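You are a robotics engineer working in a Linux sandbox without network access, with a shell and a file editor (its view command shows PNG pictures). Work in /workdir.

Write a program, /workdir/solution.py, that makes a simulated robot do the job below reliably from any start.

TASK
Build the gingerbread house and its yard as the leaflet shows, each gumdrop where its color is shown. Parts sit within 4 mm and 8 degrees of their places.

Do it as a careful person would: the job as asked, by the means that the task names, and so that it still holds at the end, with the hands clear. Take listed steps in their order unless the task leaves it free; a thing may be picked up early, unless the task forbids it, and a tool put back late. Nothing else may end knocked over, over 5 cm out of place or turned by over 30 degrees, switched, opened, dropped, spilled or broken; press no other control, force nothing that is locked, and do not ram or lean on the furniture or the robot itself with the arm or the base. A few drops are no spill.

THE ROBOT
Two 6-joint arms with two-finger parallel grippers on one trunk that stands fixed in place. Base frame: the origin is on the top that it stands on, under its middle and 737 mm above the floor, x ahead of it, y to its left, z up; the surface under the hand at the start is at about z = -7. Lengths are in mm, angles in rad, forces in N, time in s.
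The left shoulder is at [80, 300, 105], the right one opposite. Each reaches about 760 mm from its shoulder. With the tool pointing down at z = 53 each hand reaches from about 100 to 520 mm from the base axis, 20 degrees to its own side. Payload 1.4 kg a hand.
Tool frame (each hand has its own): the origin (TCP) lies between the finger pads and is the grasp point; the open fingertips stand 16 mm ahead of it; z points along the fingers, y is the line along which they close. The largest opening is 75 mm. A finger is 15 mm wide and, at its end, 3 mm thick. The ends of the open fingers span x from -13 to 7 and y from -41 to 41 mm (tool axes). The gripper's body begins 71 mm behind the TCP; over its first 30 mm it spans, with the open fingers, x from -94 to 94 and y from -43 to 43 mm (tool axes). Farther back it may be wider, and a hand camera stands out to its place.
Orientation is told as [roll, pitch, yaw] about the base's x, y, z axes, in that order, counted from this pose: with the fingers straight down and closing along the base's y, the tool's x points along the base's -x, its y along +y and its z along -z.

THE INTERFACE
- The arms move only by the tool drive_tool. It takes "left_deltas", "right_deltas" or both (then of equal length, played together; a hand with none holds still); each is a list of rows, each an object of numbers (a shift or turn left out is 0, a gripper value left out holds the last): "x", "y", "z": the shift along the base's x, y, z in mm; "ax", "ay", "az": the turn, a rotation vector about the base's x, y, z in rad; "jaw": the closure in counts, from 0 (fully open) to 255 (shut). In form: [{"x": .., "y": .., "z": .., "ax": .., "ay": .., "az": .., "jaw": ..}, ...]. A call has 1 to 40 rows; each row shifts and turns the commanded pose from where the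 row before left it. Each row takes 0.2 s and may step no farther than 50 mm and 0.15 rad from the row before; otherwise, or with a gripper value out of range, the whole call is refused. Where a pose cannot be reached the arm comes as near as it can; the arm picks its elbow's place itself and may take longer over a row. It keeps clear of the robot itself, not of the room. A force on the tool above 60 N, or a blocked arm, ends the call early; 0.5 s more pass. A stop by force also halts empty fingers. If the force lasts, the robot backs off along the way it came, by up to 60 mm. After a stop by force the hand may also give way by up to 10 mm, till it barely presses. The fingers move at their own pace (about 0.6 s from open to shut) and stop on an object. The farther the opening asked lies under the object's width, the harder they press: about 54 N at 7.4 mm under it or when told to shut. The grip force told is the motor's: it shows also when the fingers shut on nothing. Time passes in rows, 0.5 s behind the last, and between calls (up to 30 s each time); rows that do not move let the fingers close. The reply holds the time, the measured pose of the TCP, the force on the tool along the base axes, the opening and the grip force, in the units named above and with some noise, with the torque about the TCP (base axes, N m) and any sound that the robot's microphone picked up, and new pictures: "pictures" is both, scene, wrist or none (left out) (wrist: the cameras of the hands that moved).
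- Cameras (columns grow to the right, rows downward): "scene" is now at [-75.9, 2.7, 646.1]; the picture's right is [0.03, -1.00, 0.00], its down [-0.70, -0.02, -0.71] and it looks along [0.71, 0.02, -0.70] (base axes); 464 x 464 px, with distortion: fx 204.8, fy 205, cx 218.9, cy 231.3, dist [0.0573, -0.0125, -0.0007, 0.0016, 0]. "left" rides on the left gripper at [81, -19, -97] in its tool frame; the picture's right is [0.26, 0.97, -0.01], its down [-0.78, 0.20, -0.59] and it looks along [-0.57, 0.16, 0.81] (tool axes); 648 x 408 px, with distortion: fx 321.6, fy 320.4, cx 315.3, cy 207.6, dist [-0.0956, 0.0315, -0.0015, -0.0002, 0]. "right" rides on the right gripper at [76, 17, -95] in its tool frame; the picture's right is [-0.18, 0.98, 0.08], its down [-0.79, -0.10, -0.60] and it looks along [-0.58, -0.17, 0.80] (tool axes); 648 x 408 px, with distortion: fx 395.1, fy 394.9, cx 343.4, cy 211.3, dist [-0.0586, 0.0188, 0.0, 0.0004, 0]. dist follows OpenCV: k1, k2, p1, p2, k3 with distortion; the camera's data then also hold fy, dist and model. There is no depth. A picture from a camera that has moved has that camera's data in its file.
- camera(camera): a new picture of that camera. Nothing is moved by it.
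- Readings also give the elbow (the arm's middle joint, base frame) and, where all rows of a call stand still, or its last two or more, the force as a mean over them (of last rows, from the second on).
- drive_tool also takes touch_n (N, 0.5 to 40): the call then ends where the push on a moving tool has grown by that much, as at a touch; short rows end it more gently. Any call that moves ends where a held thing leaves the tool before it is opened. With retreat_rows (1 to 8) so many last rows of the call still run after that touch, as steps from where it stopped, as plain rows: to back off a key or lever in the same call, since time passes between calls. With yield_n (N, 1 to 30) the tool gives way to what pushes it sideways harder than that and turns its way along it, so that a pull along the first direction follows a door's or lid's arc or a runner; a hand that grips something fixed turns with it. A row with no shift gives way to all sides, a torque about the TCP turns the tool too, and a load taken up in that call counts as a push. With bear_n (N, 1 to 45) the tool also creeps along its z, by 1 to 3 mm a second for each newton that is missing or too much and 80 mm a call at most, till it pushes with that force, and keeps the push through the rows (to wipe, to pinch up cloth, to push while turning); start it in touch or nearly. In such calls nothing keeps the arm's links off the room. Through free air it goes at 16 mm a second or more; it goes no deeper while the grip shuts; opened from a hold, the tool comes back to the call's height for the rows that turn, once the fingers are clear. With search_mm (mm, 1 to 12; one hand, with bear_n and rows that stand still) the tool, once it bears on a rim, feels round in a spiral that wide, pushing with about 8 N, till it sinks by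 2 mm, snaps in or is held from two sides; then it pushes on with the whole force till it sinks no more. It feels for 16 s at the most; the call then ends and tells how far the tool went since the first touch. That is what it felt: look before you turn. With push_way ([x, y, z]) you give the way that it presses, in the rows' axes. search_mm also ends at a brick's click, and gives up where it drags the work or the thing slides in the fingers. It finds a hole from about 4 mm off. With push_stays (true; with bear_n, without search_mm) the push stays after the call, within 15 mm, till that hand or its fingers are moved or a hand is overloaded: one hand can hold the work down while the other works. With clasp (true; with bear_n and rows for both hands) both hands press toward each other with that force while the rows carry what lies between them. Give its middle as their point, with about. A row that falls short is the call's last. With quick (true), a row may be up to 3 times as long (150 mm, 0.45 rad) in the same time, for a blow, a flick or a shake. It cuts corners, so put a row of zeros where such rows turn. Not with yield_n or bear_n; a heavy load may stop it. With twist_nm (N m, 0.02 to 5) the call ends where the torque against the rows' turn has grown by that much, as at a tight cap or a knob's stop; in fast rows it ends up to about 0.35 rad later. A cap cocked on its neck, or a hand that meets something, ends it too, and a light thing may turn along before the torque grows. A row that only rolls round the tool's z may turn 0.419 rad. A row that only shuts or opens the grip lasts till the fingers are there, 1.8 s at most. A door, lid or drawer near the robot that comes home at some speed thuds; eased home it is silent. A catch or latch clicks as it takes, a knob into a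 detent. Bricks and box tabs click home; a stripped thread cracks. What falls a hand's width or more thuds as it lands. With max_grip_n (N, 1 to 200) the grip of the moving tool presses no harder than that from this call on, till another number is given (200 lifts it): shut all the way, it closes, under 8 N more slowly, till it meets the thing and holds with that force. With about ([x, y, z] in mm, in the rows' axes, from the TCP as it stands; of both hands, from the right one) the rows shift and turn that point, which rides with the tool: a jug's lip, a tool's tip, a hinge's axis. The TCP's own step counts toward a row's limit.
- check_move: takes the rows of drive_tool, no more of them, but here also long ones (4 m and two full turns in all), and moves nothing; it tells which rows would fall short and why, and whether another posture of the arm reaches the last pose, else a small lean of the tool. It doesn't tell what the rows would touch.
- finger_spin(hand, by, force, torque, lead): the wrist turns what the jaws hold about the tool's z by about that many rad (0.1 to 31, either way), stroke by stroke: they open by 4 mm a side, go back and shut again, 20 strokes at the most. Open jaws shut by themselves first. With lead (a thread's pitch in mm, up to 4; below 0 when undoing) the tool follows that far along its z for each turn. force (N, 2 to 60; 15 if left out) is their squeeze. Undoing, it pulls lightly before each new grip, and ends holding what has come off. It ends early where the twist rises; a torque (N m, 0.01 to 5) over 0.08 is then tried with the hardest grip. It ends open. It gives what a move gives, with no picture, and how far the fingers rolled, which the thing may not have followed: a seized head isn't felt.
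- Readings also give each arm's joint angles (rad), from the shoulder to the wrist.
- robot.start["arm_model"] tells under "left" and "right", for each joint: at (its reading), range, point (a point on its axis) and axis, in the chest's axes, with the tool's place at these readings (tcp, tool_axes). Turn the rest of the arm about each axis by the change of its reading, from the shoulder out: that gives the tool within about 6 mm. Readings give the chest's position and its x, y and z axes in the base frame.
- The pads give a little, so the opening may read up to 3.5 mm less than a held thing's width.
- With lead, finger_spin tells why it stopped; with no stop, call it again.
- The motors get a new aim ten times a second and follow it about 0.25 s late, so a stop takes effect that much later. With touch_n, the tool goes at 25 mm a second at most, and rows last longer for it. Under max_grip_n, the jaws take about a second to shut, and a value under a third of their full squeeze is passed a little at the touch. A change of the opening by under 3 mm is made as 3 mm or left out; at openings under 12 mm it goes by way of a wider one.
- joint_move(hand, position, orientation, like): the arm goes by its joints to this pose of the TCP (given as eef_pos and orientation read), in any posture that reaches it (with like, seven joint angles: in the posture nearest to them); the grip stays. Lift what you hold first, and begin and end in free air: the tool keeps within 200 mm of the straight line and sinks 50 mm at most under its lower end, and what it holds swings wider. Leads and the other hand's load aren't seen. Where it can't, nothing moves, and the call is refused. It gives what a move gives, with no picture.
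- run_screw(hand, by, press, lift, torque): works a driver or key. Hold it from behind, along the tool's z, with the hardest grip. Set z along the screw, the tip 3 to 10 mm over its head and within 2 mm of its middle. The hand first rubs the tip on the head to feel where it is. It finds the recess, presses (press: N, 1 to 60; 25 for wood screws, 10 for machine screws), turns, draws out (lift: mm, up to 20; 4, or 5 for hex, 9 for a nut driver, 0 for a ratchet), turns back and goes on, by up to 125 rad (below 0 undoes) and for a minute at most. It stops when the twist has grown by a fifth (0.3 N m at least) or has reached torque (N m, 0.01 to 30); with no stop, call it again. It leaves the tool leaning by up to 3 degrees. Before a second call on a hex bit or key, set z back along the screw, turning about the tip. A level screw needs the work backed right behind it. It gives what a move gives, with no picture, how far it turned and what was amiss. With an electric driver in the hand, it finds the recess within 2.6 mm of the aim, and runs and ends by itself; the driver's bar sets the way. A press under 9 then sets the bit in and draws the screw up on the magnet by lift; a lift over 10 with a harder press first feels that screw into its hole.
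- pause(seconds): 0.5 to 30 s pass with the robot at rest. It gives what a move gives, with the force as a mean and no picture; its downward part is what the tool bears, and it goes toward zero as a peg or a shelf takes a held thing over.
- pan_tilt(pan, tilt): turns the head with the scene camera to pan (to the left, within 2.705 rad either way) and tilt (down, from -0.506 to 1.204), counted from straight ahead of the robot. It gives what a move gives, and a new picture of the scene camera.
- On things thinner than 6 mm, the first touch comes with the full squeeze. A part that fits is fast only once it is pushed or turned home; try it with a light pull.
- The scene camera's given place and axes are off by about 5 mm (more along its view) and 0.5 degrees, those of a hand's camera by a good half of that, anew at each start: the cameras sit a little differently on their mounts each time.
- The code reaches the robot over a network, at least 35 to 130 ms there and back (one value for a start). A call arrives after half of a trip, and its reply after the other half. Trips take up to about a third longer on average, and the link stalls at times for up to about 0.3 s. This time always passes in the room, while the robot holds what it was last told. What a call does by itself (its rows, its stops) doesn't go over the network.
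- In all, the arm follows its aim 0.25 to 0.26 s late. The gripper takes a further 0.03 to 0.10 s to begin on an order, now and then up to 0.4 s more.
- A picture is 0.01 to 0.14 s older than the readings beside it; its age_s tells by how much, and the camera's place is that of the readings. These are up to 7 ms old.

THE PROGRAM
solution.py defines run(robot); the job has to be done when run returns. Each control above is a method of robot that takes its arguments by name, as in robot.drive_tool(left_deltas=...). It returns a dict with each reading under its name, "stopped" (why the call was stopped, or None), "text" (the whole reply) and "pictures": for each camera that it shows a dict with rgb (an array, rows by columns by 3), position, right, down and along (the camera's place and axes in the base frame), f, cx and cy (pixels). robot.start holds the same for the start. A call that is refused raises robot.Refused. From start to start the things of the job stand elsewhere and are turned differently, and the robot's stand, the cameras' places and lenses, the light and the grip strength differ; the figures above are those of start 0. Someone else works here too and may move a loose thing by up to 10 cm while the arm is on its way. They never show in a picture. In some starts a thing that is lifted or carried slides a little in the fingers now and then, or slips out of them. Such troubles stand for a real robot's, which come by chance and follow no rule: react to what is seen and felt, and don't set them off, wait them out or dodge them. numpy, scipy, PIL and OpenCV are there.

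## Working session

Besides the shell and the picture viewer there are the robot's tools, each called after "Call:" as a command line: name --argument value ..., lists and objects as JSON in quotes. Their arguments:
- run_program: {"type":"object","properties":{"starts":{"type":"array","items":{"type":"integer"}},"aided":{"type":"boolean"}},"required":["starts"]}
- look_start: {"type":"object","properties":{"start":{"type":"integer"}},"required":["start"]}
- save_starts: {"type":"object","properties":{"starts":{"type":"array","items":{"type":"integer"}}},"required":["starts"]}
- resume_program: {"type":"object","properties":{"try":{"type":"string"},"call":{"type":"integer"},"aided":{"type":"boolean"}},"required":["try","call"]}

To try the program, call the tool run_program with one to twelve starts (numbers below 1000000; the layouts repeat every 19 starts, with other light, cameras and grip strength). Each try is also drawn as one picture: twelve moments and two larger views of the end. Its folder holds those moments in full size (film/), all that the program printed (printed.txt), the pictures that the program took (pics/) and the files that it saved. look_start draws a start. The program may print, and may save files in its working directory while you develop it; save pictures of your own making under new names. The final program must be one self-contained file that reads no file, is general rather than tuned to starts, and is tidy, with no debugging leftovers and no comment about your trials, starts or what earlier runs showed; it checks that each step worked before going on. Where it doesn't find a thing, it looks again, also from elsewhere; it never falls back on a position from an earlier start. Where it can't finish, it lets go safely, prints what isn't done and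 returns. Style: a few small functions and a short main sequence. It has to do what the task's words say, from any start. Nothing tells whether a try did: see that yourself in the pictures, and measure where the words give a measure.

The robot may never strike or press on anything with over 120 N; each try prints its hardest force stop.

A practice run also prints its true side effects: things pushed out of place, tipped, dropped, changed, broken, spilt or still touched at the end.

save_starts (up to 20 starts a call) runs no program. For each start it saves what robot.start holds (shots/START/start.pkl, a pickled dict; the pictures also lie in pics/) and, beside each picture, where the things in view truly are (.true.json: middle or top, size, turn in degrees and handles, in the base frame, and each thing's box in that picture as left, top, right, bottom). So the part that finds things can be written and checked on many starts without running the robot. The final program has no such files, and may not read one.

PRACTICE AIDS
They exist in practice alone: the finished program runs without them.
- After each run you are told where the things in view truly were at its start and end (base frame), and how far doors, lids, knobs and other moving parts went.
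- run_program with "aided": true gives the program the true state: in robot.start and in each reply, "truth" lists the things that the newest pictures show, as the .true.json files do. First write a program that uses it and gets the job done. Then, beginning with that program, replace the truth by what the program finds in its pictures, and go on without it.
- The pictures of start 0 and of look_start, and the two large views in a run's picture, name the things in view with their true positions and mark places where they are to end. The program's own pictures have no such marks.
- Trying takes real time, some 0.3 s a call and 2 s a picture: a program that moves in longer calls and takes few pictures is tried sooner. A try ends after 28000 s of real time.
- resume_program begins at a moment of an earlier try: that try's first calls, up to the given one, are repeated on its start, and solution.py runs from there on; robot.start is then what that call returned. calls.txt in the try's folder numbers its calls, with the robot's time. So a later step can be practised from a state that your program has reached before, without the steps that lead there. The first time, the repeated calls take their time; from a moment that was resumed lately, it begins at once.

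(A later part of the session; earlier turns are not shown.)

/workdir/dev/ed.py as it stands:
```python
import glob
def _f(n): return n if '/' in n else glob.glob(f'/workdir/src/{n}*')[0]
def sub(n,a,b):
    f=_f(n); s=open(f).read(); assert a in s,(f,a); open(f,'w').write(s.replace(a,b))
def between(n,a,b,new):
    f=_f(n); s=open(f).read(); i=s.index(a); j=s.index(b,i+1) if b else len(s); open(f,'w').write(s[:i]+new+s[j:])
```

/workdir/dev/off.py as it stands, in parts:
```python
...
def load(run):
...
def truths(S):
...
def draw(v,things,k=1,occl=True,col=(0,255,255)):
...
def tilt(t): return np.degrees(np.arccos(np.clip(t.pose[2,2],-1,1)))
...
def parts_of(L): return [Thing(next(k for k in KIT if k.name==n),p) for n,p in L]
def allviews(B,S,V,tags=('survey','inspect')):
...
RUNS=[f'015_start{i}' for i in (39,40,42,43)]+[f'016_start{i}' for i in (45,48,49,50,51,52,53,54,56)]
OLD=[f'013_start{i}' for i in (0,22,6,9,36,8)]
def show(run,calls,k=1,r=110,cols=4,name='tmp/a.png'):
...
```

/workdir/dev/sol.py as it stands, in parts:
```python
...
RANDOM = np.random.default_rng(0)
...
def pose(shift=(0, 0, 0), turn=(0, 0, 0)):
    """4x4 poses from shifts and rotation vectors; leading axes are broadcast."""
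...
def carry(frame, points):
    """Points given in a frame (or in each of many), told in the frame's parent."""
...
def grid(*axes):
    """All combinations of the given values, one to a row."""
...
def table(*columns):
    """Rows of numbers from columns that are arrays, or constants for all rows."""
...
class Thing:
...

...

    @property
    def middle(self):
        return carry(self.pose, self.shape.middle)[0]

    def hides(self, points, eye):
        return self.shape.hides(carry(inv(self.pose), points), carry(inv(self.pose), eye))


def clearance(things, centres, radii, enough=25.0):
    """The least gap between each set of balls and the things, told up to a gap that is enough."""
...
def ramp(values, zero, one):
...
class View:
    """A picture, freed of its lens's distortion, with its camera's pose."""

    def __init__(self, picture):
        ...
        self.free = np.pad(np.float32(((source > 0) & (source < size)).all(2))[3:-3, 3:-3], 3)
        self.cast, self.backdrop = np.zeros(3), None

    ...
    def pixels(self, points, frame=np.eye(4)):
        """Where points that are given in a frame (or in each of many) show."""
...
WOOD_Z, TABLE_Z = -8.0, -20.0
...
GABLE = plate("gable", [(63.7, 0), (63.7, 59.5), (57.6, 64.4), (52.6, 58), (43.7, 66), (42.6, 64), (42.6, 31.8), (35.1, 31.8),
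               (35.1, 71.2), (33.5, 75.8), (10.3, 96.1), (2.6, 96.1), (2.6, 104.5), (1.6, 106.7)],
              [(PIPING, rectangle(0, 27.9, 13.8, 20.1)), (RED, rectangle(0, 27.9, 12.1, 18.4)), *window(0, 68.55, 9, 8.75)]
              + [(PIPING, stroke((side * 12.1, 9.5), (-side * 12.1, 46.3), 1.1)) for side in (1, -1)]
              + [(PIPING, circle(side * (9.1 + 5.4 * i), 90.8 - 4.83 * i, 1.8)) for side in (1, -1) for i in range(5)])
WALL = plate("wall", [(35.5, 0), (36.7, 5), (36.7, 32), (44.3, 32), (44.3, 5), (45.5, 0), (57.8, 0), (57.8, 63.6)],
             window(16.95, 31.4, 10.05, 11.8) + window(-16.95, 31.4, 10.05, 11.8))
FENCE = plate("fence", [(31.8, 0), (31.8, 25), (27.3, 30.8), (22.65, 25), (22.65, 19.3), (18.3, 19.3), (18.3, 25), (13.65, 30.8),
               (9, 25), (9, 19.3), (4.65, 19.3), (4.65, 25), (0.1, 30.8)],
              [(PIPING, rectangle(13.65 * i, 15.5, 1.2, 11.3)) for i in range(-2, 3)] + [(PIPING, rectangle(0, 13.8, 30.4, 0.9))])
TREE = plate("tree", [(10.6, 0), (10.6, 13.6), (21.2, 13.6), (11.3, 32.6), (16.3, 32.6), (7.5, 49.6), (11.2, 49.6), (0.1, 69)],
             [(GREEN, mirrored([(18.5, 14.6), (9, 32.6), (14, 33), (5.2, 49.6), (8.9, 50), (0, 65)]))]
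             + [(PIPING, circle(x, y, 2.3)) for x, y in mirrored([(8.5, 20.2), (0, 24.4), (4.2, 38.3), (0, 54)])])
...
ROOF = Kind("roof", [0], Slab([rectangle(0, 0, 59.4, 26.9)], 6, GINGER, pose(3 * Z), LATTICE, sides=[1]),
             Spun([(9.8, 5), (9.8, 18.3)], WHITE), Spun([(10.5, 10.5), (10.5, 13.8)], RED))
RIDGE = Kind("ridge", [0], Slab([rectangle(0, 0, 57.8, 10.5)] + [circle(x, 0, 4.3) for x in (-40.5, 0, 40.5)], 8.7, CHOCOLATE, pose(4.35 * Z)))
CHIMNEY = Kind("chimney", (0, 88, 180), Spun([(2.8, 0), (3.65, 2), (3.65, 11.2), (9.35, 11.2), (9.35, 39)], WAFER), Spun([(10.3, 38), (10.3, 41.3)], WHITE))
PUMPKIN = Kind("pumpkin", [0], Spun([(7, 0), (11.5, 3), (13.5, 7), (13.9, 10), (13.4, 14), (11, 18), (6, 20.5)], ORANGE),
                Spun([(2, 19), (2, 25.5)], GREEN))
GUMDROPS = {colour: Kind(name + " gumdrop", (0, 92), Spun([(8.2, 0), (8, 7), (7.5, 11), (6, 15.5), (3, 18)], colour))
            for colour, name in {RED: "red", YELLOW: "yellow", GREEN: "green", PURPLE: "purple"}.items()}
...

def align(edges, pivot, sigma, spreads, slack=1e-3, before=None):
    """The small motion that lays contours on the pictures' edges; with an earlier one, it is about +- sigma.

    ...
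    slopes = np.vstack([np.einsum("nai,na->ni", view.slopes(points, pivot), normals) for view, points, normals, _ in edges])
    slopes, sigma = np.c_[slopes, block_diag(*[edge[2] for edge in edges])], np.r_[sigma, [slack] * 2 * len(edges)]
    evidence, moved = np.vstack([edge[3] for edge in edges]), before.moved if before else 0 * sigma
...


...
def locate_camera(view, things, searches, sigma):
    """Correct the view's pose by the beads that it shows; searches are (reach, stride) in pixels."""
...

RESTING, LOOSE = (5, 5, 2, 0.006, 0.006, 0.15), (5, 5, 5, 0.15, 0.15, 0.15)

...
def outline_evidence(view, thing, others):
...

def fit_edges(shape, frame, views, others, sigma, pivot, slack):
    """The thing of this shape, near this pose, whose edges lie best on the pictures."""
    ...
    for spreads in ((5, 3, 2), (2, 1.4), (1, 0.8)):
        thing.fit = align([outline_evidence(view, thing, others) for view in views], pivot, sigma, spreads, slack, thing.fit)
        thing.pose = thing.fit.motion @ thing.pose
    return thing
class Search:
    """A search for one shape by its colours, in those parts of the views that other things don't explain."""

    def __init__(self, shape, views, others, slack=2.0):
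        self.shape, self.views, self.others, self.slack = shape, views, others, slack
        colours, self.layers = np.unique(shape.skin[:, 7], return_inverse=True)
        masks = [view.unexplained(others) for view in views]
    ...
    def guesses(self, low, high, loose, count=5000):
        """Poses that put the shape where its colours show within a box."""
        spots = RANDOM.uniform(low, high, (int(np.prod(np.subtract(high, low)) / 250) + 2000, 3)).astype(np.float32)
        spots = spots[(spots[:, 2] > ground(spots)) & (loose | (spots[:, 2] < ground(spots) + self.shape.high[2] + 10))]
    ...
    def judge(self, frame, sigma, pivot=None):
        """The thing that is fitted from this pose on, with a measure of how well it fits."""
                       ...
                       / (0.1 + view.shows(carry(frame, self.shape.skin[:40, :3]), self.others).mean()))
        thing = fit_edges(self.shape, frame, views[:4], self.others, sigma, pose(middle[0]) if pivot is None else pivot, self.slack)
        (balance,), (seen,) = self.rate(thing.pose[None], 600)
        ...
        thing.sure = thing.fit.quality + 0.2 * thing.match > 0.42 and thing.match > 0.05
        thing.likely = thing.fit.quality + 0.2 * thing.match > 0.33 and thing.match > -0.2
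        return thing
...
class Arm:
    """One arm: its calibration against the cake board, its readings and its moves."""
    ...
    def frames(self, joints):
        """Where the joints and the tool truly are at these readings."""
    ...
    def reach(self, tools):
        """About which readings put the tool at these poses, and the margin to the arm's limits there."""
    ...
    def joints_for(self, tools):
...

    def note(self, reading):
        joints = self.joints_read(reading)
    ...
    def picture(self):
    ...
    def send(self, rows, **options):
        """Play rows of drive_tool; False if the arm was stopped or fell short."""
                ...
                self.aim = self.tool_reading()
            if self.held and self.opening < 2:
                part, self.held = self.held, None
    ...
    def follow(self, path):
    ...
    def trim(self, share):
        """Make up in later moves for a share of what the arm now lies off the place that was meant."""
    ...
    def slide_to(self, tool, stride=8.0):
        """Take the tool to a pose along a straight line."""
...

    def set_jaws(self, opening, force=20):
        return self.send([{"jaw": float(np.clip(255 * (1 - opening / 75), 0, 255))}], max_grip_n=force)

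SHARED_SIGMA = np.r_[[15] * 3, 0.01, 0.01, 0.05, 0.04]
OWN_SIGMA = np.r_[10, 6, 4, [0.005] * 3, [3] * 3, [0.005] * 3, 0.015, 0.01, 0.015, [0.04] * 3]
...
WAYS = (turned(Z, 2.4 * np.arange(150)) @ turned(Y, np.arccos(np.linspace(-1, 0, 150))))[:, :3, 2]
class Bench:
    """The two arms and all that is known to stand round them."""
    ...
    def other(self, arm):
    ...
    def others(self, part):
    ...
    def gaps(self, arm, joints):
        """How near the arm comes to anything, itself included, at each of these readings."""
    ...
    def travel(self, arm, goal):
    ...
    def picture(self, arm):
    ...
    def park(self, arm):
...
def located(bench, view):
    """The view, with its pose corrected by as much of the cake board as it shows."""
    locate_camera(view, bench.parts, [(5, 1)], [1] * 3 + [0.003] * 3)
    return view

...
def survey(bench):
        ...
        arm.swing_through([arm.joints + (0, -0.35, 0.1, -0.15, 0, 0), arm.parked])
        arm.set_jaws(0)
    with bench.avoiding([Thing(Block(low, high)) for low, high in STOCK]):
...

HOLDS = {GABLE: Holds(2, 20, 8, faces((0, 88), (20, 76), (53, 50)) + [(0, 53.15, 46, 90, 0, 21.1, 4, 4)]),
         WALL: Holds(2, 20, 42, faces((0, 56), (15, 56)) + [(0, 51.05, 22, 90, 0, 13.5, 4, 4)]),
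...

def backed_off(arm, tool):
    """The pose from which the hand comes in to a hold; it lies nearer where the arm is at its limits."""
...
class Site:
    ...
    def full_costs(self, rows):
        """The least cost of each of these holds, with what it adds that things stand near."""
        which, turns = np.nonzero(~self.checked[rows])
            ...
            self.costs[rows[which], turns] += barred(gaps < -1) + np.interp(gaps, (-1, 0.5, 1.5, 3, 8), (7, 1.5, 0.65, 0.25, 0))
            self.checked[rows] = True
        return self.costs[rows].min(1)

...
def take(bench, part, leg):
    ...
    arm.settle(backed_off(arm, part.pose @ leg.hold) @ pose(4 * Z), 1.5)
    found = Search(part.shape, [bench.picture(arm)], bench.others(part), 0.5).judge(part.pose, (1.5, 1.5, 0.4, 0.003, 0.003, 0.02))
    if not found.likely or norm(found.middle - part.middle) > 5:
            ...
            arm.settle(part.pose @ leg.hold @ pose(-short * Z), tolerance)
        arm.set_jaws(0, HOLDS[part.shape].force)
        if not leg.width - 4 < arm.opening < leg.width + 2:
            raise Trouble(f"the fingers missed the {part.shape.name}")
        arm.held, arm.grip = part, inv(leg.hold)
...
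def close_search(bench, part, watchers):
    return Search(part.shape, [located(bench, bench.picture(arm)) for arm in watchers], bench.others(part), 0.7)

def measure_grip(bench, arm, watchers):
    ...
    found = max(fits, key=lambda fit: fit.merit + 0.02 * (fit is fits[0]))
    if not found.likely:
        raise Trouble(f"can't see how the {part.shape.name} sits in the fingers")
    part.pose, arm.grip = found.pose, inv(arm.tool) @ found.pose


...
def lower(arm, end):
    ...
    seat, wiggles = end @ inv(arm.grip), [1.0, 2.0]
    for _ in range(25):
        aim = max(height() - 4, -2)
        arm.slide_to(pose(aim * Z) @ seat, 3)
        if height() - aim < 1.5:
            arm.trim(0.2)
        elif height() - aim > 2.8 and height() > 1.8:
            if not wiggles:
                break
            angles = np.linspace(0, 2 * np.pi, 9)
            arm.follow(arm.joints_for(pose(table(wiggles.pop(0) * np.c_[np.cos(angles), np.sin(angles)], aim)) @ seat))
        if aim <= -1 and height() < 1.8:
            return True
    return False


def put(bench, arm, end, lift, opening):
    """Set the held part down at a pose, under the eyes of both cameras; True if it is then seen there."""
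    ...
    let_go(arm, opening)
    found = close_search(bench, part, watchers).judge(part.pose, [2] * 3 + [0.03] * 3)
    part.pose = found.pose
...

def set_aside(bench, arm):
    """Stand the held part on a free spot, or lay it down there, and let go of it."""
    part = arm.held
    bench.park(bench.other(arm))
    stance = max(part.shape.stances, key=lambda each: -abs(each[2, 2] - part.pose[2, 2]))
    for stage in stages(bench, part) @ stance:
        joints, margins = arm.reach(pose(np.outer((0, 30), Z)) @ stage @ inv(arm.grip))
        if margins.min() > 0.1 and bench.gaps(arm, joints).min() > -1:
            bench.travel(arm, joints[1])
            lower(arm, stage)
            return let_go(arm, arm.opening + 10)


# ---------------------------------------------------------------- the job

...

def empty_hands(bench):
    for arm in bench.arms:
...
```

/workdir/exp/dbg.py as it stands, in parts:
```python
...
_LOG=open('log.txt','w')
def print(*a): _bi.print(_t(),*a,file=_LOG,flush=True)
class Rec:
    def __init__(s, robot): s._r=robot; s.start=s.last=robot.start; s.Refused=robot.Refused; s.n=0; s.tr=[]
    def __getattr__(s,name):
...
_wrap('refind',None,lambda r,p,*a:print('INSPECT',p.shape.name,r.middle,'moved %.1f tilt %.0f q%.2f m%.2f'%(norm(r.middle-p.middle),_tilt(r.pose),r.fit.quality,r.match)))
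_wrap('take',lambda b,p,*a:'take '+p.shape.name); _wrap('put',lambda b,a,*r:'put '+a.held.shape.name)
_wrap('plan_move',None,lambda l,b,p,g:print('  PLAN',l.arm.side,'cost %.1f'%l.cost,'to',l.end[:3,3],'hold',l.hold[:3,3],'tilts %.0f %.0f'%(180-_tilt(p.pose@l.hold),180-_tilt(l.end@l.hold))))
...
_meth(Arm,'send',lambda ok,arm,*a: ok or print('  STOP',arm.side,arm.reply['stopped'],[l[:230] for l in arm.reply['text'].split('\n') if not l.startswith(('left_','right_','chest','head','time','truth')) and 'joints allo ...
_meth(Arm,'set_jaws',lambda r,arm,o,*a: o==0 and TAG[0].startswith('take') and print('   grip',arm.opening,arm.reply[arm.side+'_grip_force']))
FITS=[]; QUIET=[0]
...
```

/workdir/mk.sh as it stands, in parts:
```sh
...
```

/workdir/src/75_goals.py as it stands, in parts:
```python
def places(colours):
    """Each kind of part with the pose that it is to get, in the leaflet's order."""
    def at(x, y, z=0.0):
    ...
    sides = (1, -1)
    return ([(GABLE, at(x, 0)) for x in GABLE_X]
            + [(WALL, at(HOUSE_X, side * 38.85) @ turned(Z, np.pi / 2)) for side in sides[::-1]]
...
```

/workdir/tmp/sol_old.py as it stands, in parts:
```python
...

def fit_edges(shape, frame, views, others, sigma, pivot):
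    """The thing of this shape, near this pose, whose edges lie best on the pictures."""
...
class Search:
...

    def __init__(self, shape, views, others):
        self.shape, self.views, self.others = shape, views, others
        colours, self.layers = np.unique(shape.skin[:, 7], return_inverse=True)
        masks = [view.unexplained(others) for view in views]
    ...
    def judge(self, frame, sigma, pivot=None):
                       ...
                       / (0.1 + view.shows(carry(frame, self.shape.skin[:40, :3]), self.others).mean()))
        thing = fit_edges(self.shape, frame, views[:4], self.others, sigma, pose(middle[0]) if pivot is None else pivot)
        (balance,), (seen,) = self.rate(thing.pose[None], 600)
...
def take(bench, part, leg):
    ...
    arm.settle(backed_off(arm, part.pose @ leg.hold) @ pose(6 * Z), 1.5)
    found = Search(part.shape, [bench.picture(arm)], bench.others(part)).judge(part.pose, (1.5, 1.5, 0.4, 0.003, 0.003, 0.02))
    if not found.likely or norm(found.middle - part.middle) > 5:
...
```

Call:
resume_program --try "022_start45" --call 625 --aided true

```text
start 45: the program ran to its end; ended at 1287 s after 169 calls; force stops 0; side effects: the hand isn't clear of ginger red; picture: runs/027_start45/film.png
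truly, at the start (base frame, mm): gingerbread gable middle [388.0, 158.0, 63.0], turned 85.0 degrees; gingerbread wall middle [285.0, 166.0, 41.0], turned 81.0 degrees; gingerbread fence middle [390.0, 306.0, 25.0], turned 100.0 degrees; gingerbread tree middle [262.0, 339.0, 44.0], turned 87.0 degrees; gingerbread roof middle [254.0, -271.0, 27.0], turned 89.0 degrees; gingerbread gable middle [491.0, 160.0, 63.0], turned 95.0 degrees; gingerbread wall middle [320.0, 169.0, 41.0], turned 90.0 degrees; gingerbread fence middle [459.0, 310.0, 25.0], turned 73.0 degrees; gingerbread tree middle [344.0, 309.0, 44.0], turned 87.0 degrees; gingerbread roof middle [344.0, -294.0, 27.0], turned 91.0 degrees; chocolate ridge middle [431.0, -284.0, 22.0], turned 82.0 degrees; wafer chimney middle [188.0, -329.0, 30.0], turned 130.0 degrees; red gumdrop middle [480.0, -445.0, 18.0], turned -43.0 degrees; yellow gumdrop middle [402.0, -467.0, 18.0], turned -4.0 degrees; purple gumdrop middle [361.0, -379.0, 18.0], turned 143.0 degrees; marzipan pumpkin middle [294.0, -407.0, 22.0], turned 162.0 degrees
truly, at the end (base frame, mm): gingerbread gable middle [388.0, -66.0, 71.0], turned 87.0 degrees; gingerbread fence middle [233.0, 23.0, 33.0], turned 87.0 degrees; gingerbread tree middle [340.0, -165.0, 52.0], turned 86.0 degrees; gingerbread roof middle [351.0, -24.0, 101.0], turned 177.0 degrees; gingerbread gable middle [305.0, -62.0, 71.0], turned 87.0 degrees; gingerbread wall middle [345.0, -102.0, 49.0], turned -3.0 degrees; gingerbread fence middle [223.0, -136.0, 33.0], turned -93.0 degrees; gingerbread tree middle [353.0, 38.0, 52.0], turned -93.0 degrees; gingerbread roof middle [345.0, -103.0, 101.0], turned 177.0 degrees; chocolate ridge middle [346.0, -64.0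, 119.0], turned -4.0 degrees; wafer chimney middle [346.0, -63.0, 133.0], turned -165.0 degrees; red gumdrop middle [480.0, -445.0, 18.0], turned -47.0 degrees; yellow gumdrop middle [402.0, -467.0, 18.0], turned -4.0 degrees; purple gumdrop middle [361.0, -379.0, 18.0], turned 143.0 degrees; marzipan pumpkin middle [269.0, -139.0, 30.0], turned -141.0 degrees; gingerbread house leaflet middle [623.0, -80.0, 129.0], turned -93.0 degrees
| 14.8: 15.1 1.6 15.1 1.2 | 15.0: 15.1 0.8 15.1 0.8 | 15.1: 15.4 0.9 15.4 0.4 | 15.4: 15.4 0.8 15.4 1.2
| 14.6: 14.8 2.3 14.8 1.3 | 14.8: 15.1 1.2 15.1 1.2 | 14.1: 14.6 2.7 14.6 2.3 | 14.4: 14.8 1.4 14.8 1.8
| 13.8: 14.3 2.6 14.3 2.4 | 14.3: 14.6 2.0 14.6 1.9 | 14.6: 14.8 1.8 14.8 1.2 | 13.9: 14.3 2.8 14.3 2.7
| 14.3: 14.6 1.6 14.6 2.5 | 13.8: 14.3 3.2 14.3 3.4 | 14.4: 14.6 1.7 14.6 2.0 | 13.6: 14.3 2.2 14.3 3.1
| 14.3: 14.6 2.0 14.6 1.7 | 14.5: 14.8 1.4 14.8 1.3 | 13.8: 14.3 2.2 14.3 2.6 | 14.4: 14.6 2.3 14.6 2.0
| 13.8: 14.3 2.8 14.3 2.8 | 14.3: 14.6 1.5 14.6 1.9 | 13.6: 14.3 3.1 14.3 2.9 | 14.2: 14.6 2.1 14.6 1.6
| 13.5: 14.3 3.0 14.3 3.0 | 13.3: 13.7 3.6 13.7 3.6 | 13.8: 14.3 2.8 14.3 2.1 | 14.2: 14.6 1.6 14.6 1.5
| 13.6: 14.0 2.8 14.0 2.5 | 14.0: 14.6 1.5 14.6 1.9 | 13.4: 14.0 3.2 14.0 3.2 | 14.2: 14.3 1.7 14.3 1.6
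| 13.3: 14.0 3.6 14.0 3.7 | 13.0: 13.7 3.1 13.7 4.0 | 13.6: 14.0 2.1 14.0 2.5 | 13.2: 13.7 3.4 13.7 3.4
| 13.8: 14.3 2.0 14.3 2.1 | 13.3: 13.7 3.1 13.7 2.9 | 13.8: 14.3 2.4 14.3 1.6 | 13.2: 13.7 3.2 13.7 3.0
| 12.8: 13.4 3.5 13.7 3.6 | 12.5: 13.4 3.4 13.4 3.8 | 13.4: 13.7 2.8 13.7 3.1 | 12.9: 13.4 3.9 13.4 3.3
| 12.6: 13.2 3.8 13.2 4.1 | 13.3: 13.7 2.5 13.7 2.5 | 12.6: 13.4 3.4 13.4 3.7 | 13.2: 13.7 2.1 13.7 2.2
| 12.8: 13.4 2.9 13.4 3.4 | 12.3: 13.2 3.3 13.2 4.1 | 12.1: 12.9 3.8 12.9 4.2 | 12.9: 13.4 2.7 13.4 2.6
| 12.3: 12.9 3.7 12.9 3.2 | 12.0: 12.9 4.0 12.9 3.9 | 11.8: 12.6 4.1 12.6 4.1 | 12.6: 13.2 2.7 13.2 3.0
```

```bash
cd /workdir && grep -B8 -A12 "334\]   SITS" runs/022_start8/log.txt | cut -c1-260; echo; grep -B4 -A2 "SITS wall False" runs/022_start56/log.txt | cut -c1-300; cat > tmp/t26.py <<'EOF'
import sys; sys.path[:0]=['dev','tmp']
from off import *
show(sys.argv[1],eval(sys.argv[2]),*map(int,sys.argv[3:]))
EOF
OMP_NUM_THREADS=1 python3 tmp/t26.py 022_start56 "[221,222,264,265]" 2 100 2
```

```text
[292] INSPECT roof [  36.4 -215.     9.5] moved 1.9 tilt 0 q0.71 m0.64
[292]   PLAN left cost 1.3 to [28.8 32.6 76. ] hold [ 4.8  4.8 24.9] tilts 40 29
[297]    judge 1 (1.6 0.0 0.0 | 0.0 0.0 -0.2) q0.56 m0.59
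[307]    grip 17.4 19.2
[315]    held 2 (-0.3 0.4 1.6 | -1.6 -0.5 1.1) q0.58 m0.45
[321]    held 2 (-0.5 -0.1 -0.5 | -0.2 0.4 -0.0) q0.57 m0.43
[330]    lower -0.3,0.1,4.6/0 0.4,-0.9,2.5/-1 1.9,-1.5,2.1/0 W2.7,-1.4,1.7/0
[334]    judge 2 (0.9 1.1 -1.7 | -0.4 0.5 -0.2) q0.64 m0.51
[334]   SITS roof False [ 3.7 -0.2 -0. ] tilt 0.6 yaw 0.0
[340] INSPECT roof [32.  38.3 82.4] moved 0.6 tilt 43 q0.66 m0.63
[340]   SITS roof False [ 3.2 -0.4 -0.4] tilt 0.6 yaw 0.0
[340]   PLAN left cost 1.0 to [28.8 32.6 76. ] hold [ 0.3  1.1 27.9] tilts 15 15
[345]    judge 1 (-0.3 -0.4 -0.0 | 0.0 -0.0 -0.1) q0.75 m0.55
[351]    grip 17.2 19.4
[358]    held 2 (0.2 -1.5 0.0 | -1.1 2.6 -1.6) q0.49 m0.60
[361]    held 2 (0.4 -0.8 -0.6 | 0.0 0.4 -0.5) q0.53 m0.59
[368]    lower 0.2,-0.2,8.1/0 -0.1,0.0,4.9/0 0.3,-0.3,2.2/0 0.3,-0.2,-0.1/1
[372]    judge 2 (-0.4 -0.2 0.0 | -0.3 0.4 -0.2) q0.68 m0.58
[372]   SITS roof True [-0.1 -0.3 -0.2] tilt 0.5 yaw -0.0
[377] INSPECT roof [ -47.  -231.7    9.3] moved 1.0 tilt 0 q0.71 m0.62
[377]   PLAN right cost 0.8 to [ 28.8 -32.6  76. ] hold [ 1.1 -1.1 25. ] tilts 0 42

[199]    held 2 (-1.3 -0.1 -0.3 | -0.1 0.5 -0.1) q0.39 m0.14
[213]    lower -0.9,0.1,41.4/0 0.1,-0.1,37.6/0 -0.6,0.1,32.5/0 -0.1,0.2,28.8/0 0.3,0.6,25.4/0 0.2,0.3,22.1/-0 0.2,0.3,18.6/0 0.4,0.2,15.5/-0 0.6,0.7,12.3/-0 -0.1,0.1,8.7/0 0.6,0.5,4.7/-0 0.0,0.3,1.5/-0 1.6,0.7,-0.6/1
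[217]    judge 2 (-0.3 0.2 0.4 | -0.3 0.4 0.2) q0.47 m-0.42
[222] INSPECT wall [ 30.1 -36.3  30.1] moved 2.2 tilt 0 q0.51 m0.48
[222]   SITS wall False [ 1.3  2.6 -1.7] tilt 0.2 yaw 0.1
[222]   PLAN right cost 0.4 to [ 28.8 -38.9   0. ] hold [-0.  -5.  63.8] tilts 20 20
[226]    judge 1 (0.4 -1.7 0.0 | 0.0 0.0 -0.2) q0.53 m0.05
--
[242]    held 2 (0.1 0.6 0.4 | -0.1 -0.3 -0.0) q0.41 m0.32
[256]    lower -0.1,-0.1,40.2/-1 -0.0,-0.4,37.4/0 0.7,-0.2,34.4/1 -0.4,-0.3,30.0/0 0.1,-0.0,27.0/1 0.7,0.1,22.5/0 0.1,-0.1,19.3/-1 0.2,-0.4,14.7/-0 -0.7,0.2,10.0/-1 -0.2,-1.2,4.2/-1 0.6,0.8,0.6/0 0.8,0.2,0.1/2
[260]    judge 2 (-0.6 0.2 -1.3 | -0.6 0.4 -0.3) q0.48 m-0.34
[265] INSPECT wall [ 29.8 -36.   29.2] moved 2.8 tilt 0 q0.54 m0.54
[265]   SITS wall False [ 0.9  2.9 -2.6] tilt 0.1 yaw -0.1
[265]   PLAN right cost 0.5 to [ 28.8 -38.9   0. ] hold [ 0.   5.  63.8] tilts 20 20
[269]    judge 1 (0.4 -2.2 0.0 | 0.0 0.0 -0.1) q0.54 m0.11
```

View /workdir/tmp/a.png

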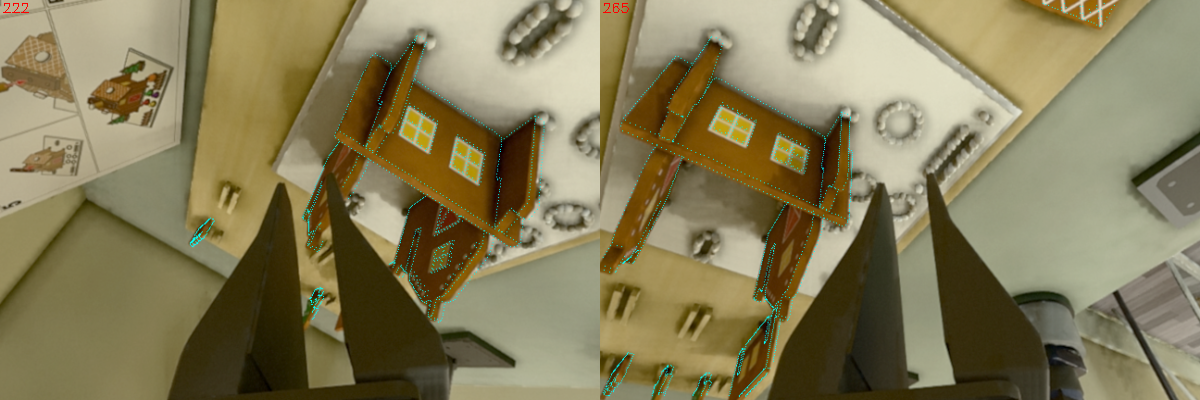

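```bash
cd /workdir && cat > tmp/e.py <<'EOF'
from ed import *
# slack per view
sub('20','self.cast, self.backdrop = np.zeros(3), None','self.cast, self.backdrop, self.slack = np.zeros(3), None, 1.8')
sub('20','''with its camera's pose."""''','''with its camera's pose, which may be off by so many pixels of slack."""''')
sub('40','spreads, slack=1e-3, before=None','spreads, slacks=(1e-3,), before=None')
sub('40','[slack] * 2 * len(edges)]','np.repeat(slacks, 2)]')
sub('45','sigma, pivot, slack):','sigma, pivot):')
sub('45','''        thing.fit = align([outline_evidence(view, thing, others) for view in views], pivot, sigma, spreads, slack, thing.fit)
''','''        edges = [outline_evidence(view, thing, others) for view in views]
        thing.fit = align(edges, pivot, sigma, spreads, [view.slack for view in views], thing.fit)
''')
sub('45','''    def __init__(self, shape, views, others, slack=2.0):
        self.shape, self.views, self.others, self.slack = shape, views, others, slack
''','''    def __init__(self, shape, views, others):
        self.shape, self.views, self.others = shape, views, others
''')
sub('45','else pivot, self.slack)','else pivot)')
sub('45','thing.fit.quality + 0.2 * thing.match > 0.33 and thing.match > -0.2','thing.fit.quality + 0.25 * thing.match > 0.33')
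sub('45','''        spots = RANDOM.uniform(low, high,''','''        low = np.append(low[:2], TABLE_Z)
        spots = RANDOM.uniform(low, high,''')
sub('45','where its colours show within a box','where its colours show within or under a box')
sub('65','''    locate_camera(view, bench.parts, [(5, 1)], [1] * 3 + [0.003] * 3)
''','''    if locate_camera(view, bench.parts, [(5, 1)], [1] * 3 + [0.003] * 3).quality > 0.4:
        view.slack = 0.5
''')
# jaws
between('50','    def set_jaws','SHARED_SIGMA','''    def set_jaws(self, opening):
        self.send([{"jaw": float(np.clip(255 * (1 - opening / 75), 0, 255))}])

    def squeeze(self, width, force):
        """Shut the fingers a little farther each time, till they press a part of this width with at least this force.

        The jaws go by whole millimetres, and would add three if they were left short of what is asked."""
        aim = width / self.per_mm - 0.7 - force / 7
        for _ in range(5):
            aim = self.opening - round(self.opening - aim)
            self.set_jaws(aim + 0.28)
            if self.grip_force >= force:
                return self.opening * self.per_mm < width + 2.5
            self.set_jaws(max(self.opening + 4, 13))
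            aim -= 0.8
        return False


''')
sub('50','''    def note(self''','''    @property
    def grip_force(self):
        return self.reply[self.side + "_grip_force"]

    def note(self''')
sub('50','if self.held and self.opening < 2:','if self.held and self.grip_force < 0.4:')
sub('65','arm.set_jaws(0)','arm.set_jaws(4)')
sub('80','''        arm.set_jaws(0, HOLDS[part.shape].force)
        if not leg.width - 4 < arm.opening < leg.width + 2:
''','''        if not arm.squeeze(leg.width, HOLDS[part.shape].force):
''')
sub('80','''    found = Search(part.shape, [bench.picture(arm)], bench.others(part), 0.5).judge(''','''    view = bench.picture(arm)
    view.slack = 0.5
    found = Search(part.shape, [view], bench.others(part)).judge(''')
sub('80','bench.others(part), 0.7)','bench.others(part))')
sub('80','''    if not found.likely:
        raise Trouble(f"can't see how the {part.shape.name} sits in the fingers")
    part.pose, arm.grip = found.pose, inv(arm.tool) @ found.pose
''','''    if found.likely:
        part.pose, arm.grip = found.pose, inv(arm.tool) @ found.pose
''')
between('80','    for _ in range(25):','def put','''    for _ in range(25):
        aim = max(height() - 4, -1.5)
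        arm.slide_to(pose(aim * Z) @ seat, 3)
        if height() < 0.3 or aim + 1.5 < height() < 2.8:
            return True
        if height() < aim + 1.5:
            arm.trim(0.2)
        elif height() > aim + 2.8:
            if not wiggles:
                break
            angles = np.linspace(0, 2 * np.pi, 9)
            arm.follow(arm.joints_for(pose(table(wiggles.pop(0) * np.c_[np.cos(angles), np.sin(angles)], aim)) @ seat))
    return False


''')
between('80','def set_aside',None,'''def set_aside(bench, arm):
    """Set the held part down on a free spot, just as it is held."""
    part = arm.held
    bench.park(bench.other(arm))
    stance = pose(-part.middle * (X + Y) - carry(part.pose, part.shape.edges[:, :3]).min(0) * Z) @ part.pose
    for stage in stages(bench, part) @ stance:
        joints, margins = arm.reach(pose(np.outer((4, 30), Z)) @ stage @ inv(arm.grip))
        if margins.min() > 0.1 and bench.gaps(arm, joints).min() > 0:
            bench.travel(arm, joints[1])
            lower(arm, stage)
            return let_go(arm, arm.opening + 10)


''')
between('70','HOLDS = {','def backed_off','''HOLDS = {GABLE: Holds(2, 13, 8, faces((0, 88), (20, 76), (53, 50)) + [(0, 53.15, 46, 90, 0, 21.1, 4, 4)]),
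         WALL: Holds(2, 13, 42, faces((0, 56), (15, 56)) + [(0, 51.05, 22, 90, 0, 13.5, 4, 4)]),
         FENCE: Holds(2, 13, 8, faces((0, 20), (13.65, 20)) + [(0, 0, 18, 90, 0, 63.6, 8, 4)]),
         TREE: Holds(2, 13, 8, faces((0, 52), (0, 42)) + [(0, 0, 33, 90, 0, 32.6, 10, 4)]),
         ROOF: Holds(2, 14, 7, [(0, 0, 13, across, 0, 19.2, 10, 0) for across in range(0, 180, 15)]),
         RIDGE: Holds(2, 9, 11, [(x, 0, 6, 90, 0, 21, 10, x / 60) for x in (0, 20)]),
         CHIMNEY: Holds(24, 3, 12, [(0, 0, z, 0, 0, 18.7, 11, 0) for z in (24, 30)]),
         PUMPKIN: Holds(24, 2.5, 5, [(0, 0, 10.5, 0, slant, 28, 10, abs(slant) / 12) for slant in (0, -15, 15)]),
         **dict.fromkeys(GUMDROPS.values(), Holds(24, 2, 5, [(0, 0, 10, 0, 0, 15.5, 10, 0)]))}


''')
sub('70','''            self.checked[rows] = True
''','''            eyes = (self.arm.frames(joints[:, 1])[:, 6] @ self.arm.mount)[:, :3, 3]
            sight = np.linspace(self.things[-1].middle + 10 * Z, eyes, 12, axis=1)[:, 1:]
            self.costs[rows[which], turns] += ramp(clearance(self.things[:-1], sight, 0, 10), 9, 3)
            self.checked[rows] = True
''')
sub('70','with what it adds that things stand near','with what it adds that things stand near or in the camera\'s way')
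sub('75','''    return ([(GABLE''','''    goals = ([(GABLE''')
s=open('src/75_goals.py').read().replace('\n            + [','\n             + [').rstrip()+'\n    return [SimpleNamespace(kind=kind, goal=goal, part=None) for kind, goal in goals]\n\n\n'
open('src/75_goals.py','w').write(s.replace("Each kind of part with the pose that it is to get, in the leaflet's order.","The places to be filled, in the leaflet's order; a place gets its part once that sits there."))
between('90','def empty_hands',None,'''def clear_hands(bench):
    """Set down what a hand still holds, and take both hands away."""
    for arm in sorted(bench.arms * 3, key=lambda each: not each.held):
        with suppress(Trouble):
            if arm.held:
                set_aside(bench, arm)
            bench.park(arm)


def fill(bench, place, plan):
    """Bring one of the parts that are still loose to a place."""
    for _ in range(12):
        spare = [part for part in bench.parts if part.shape is place.kind and all(part is not each.part for each in plan)]
        part = min(spare, key=lambda each: norm(each.middle - place.goal[:3, 3]), default=None)
        try:
            if part is None:
                find_parts(bench, np.ones(len(FLOOR)), 6)
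            elif advance(bench, part, place.goal):
                place.part = part
                return
        except Trouble as trouble:
            print(f"Trying again: {trouble}.")
            clear_hands(bench)
        if any(arm.held for arm in bench.arms):
            break
    raise Trouble(f"the {place.kind.name} doesn't get to its place")


def review(bench, plan):
    """Look the whole work over, and take its part from each place that doesn't look right any more."""
    views = []
    for point in grid([-60], (70, -70), [20]).repeat(2, 0) + np.outer((0, 90, 0, 90), X):
        with suppress(Trouble):
            views.append(located(bench, bench.look(bench.nearest_arm(point), point, 250, fresh_slant(point, views) + WAYS @ point / 100)))
    for place in plan:
        found = Search(place.kind, views, bench.others(place.part)).judge(place.part.pose, SETTLED)
        if not (found.likely and sits(found, place.goal) or inspect(bench, place.part) and sits(place.part, place.goal)):
            place.part = None


def run(robot):
    bench, plan = Bench(robot), places(GUMDROPS)
    try:
        survey(bench)
        plan = places(read_leaflet(bench))
        for place in plan:
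            fill(bench, place, plan)
        review(bench, plan)
        for place in plan:
            if place.part is None and place.kind not in (GABLE, WALL, RIDGE):
                fill(bench, place, plan)
    except (Trouble, robot.Refused) as trouble:
        print(f"Stopped: {trouble}.")
    clear_hands(bench)
    missing = [place.kind.name for place in plan if place.part is None]
    print("Not in place: " + ", ".join(missing) + "." if missing else "The house and its yard are built.")
''')
sub('80','[2] * 3 + [0.03] * 3)','SETTLED)')
sub('45','RESTING, LOOSE = (5, 5, 2, 0.006, 0.006, 0.15), (5, 5, 5, 0.15, 0.15, 0.15)','''# How far a fit may shift and turn a part that rests on a top, lies anyhow, or has just been let go.
RESTING, LOOSE, SETTLED = (5, 5, 2, 0.006, 0.006, 0.15), (5, 5, 5, 0.15, 0.15, 0.15), (2, 2, 2, 0.05, 0.05, 0.05)''')
EOF
PYTHONPATH=dev python3 tmp/e.py && python3 - <<'EOF'
s=open('exp/dbg.py').read()
i=s.index("_meth(Arm,'set_jaws'"); j=s.index('\n',i)
s=s[:i]+"""_sq=Arm.squeeze
def _s(arm,w,f):
    n=ROBOT.n; r=_sq(arm,w,f); print('   grip',r,'w%.1f'%(w/arm.per_mm),*['%.1f/%.1f'%(t[3][arm.side+'_opening'],t[3][arm.side+'_grip_force']) for t in ROBOT.tr[n::2]]); return r
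Arm.squeeze=_s"""+s[j:]
s=s.replace("_wrap('take',","_wrap('review','check'); _wrap('take',")
s=s.replace("def print(*a): _bi.print(_t(),*a,file=_LOG,flush=True)","""def print(*a):
    _bi.print(_t(),*a,file=_LOG,flush=True)
    if a[0].startswith(('Trying','Stopped','Not in','The house')): _bi.print(_t(),*a)""")
open('exp/dbg.py','w').write(s)
EOF
./mk.sh exp/dbg.py; cat > tmp/t27.py <<'EOF'
import sys; sys.path[:0]=['dev','tmp']
from ref import *
for run in RUNS+OLD:
    S=pickle.load(open(f'runs/{run}/shots.pkl','rb'))[0]
    print(run[4:],[(t['name'][:9],t['tilt']) for t in truths(S) if t['tilt']>2 and 'leaf' not in t['name']],end='; ')
EOF
python3 tmp/t27.py
```

```text
start39 []; start40 []; start42 []; start43 [('green gum', 92)]; start45 [('green gum', 92)]; start48 [('yellow gu', 92)]; start49 []; start50 []; start51 []; start52 []; start53 [('red gumdr', 92), ('yellow gu', 92)]; start54 [('marzipan ', 7)]; start56 []; start0 [('yellow gu', 92)]; start22 [('green gum', 92)]; start6 [('red gumdr', 92), ('marzipan ', 12)]; start9 [('green gum', 92)]; start36 []; start8 [('marzipan ', 10)]; 
```

```bash
cd /workdir; tail -5 src/90_main.py; grep -A9 "INSPECT pump" runs/022_start8/log.txt | cut -c1-160; cat > tmp/t28.py <<'EOF'
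import sys; sys.path[:0]=['dev','tmp']
from ref import *
rows=[]
for run in ('022_start8','016_start54','013_start6','022_start45','022_start39','022_start56'):
    B,S,V=load(run); vs=allviews(B,S,V,'inspect pump')
    print(run,sorted({t['tilt'] for s in S for t in s['truth'] or [] if 'pump' in t['name']}),[t['tilt'] for s in S for t in s['truth'] or [] if 'pump' in t['name']][-1],len(vs))
    if not vs: continue
    P=parts_of(S[vs[0].index]['parts']) if 'parts' in S[0] else reference(run,B,S,None); p=[x for x in P if x.shape is PUMPKIN][0]; o=[x for x in P if x is not p]
    s=Search(PUMPKIN,vs,o); a=s.judge(s.judge(p.pose,RESTING).pose,RESTING); b=s.judge(a.pose,LOOSE); c=s.judge(b.pose,LOOSE)
    print('   ',*['t%.1f q%.2f m%.2f |'%(tilt(x),x.fit.quality,x.match) for x in (a,b,c)])
    rows+=[cv2.getRectSubPix(draw(v,[c],4),(300,300),tuple(map(float,4*v.pixels(c.middle[None])[0]))) for v in vs[:2]]
rows+=[rows[0]*0]*(-len(rows)%4)
cv2.imwrite('tmp/a.png',np.vstack([np.hstack(rows[i:i+4]) for i in range(0,len(rows),4)])[...,::-1])
EOF
OMP_NUM_THREADS=1 python3 tmp/t28.py
```

```text
    except (Trouble, robot.Refused) as trouble:
        print(f"Stopped: {trouble}.")
    clear_hands(bench)
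    missing = [place.kind.name for place in plan if place.part is None]
    print("Not in place: " + ", ".join(missing) + "." if missing else "The house and its yard are built.")
[691] INSPECT pumpkin [-138.6 -413.5   -3.7] moved 3.1 tilt 5 q0.55 m0.42
[691]   PLAN right cost 1.1 to [-43.5 -78.9   0. ] hold [ 0.5 -0.3 22.6] tilts 5 10
[695]    judge 1 (-0.6 0.1 -0.0 | -0.0 -0.0 -0.0) q0.54 m0.47
[700]    grip 27.3 8.1
[708]    held 2 (1.0 -2.7 -1.5 | -4.8 -1.2 -0.0) q0.40 m-0.15
[711]    held 2 (-0.2 0.1 -0.2 | -0.1 0.1 0.0) q0.40 m-0.12
[714]    lower -0.5,-0.9,2.7/0 -0.4,-0.3,0.2/1
[718]    judge 2 (0.1 0.9 0.1 | -0.0 -0.1 -0.0) q0.53 m0.31
[718]   SITS pumpkin True [-0.3  0.6  0.3] tilt 0.1 yaw -45.0
[724] INSPECT red gumdrop [ 122.4 -370.5    2.7] moved 7.3 tilt 0 q0.58 m0.75
022_start8 [0, 2, 3, 7, 8, 9, 10] 0 2
    t0.0 q0.43 m0.39 | t4.5 q0.55 m0.39 | t5.9 q0.55 m0.40 |
016_start54 [7] 7 2
    t7.0 q0.45 m0.52 | t7.7 q0.49 m0.49 | t5.3 q0.61 m0.48 |
013_start6 [12] 12 0
022_start45 [0] 0 2
    t0.0 q0.48 m0.58 | t2.9 q0.51 m0.60 | t3.4 q0.51 m0.60 |
022_start39 [0, 1] 0 2
    t0.0 q0.49 m0.73 | t1.5 q0.48 m0.74 | t2.9 q0.49 m0.74 |
022_start56 [0, 4, 8] 0 2
    t0.0 q0.39 m0.70 | t3.4 q0.44 m0.68 | t5.2 q0.46 m0.68 |
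```

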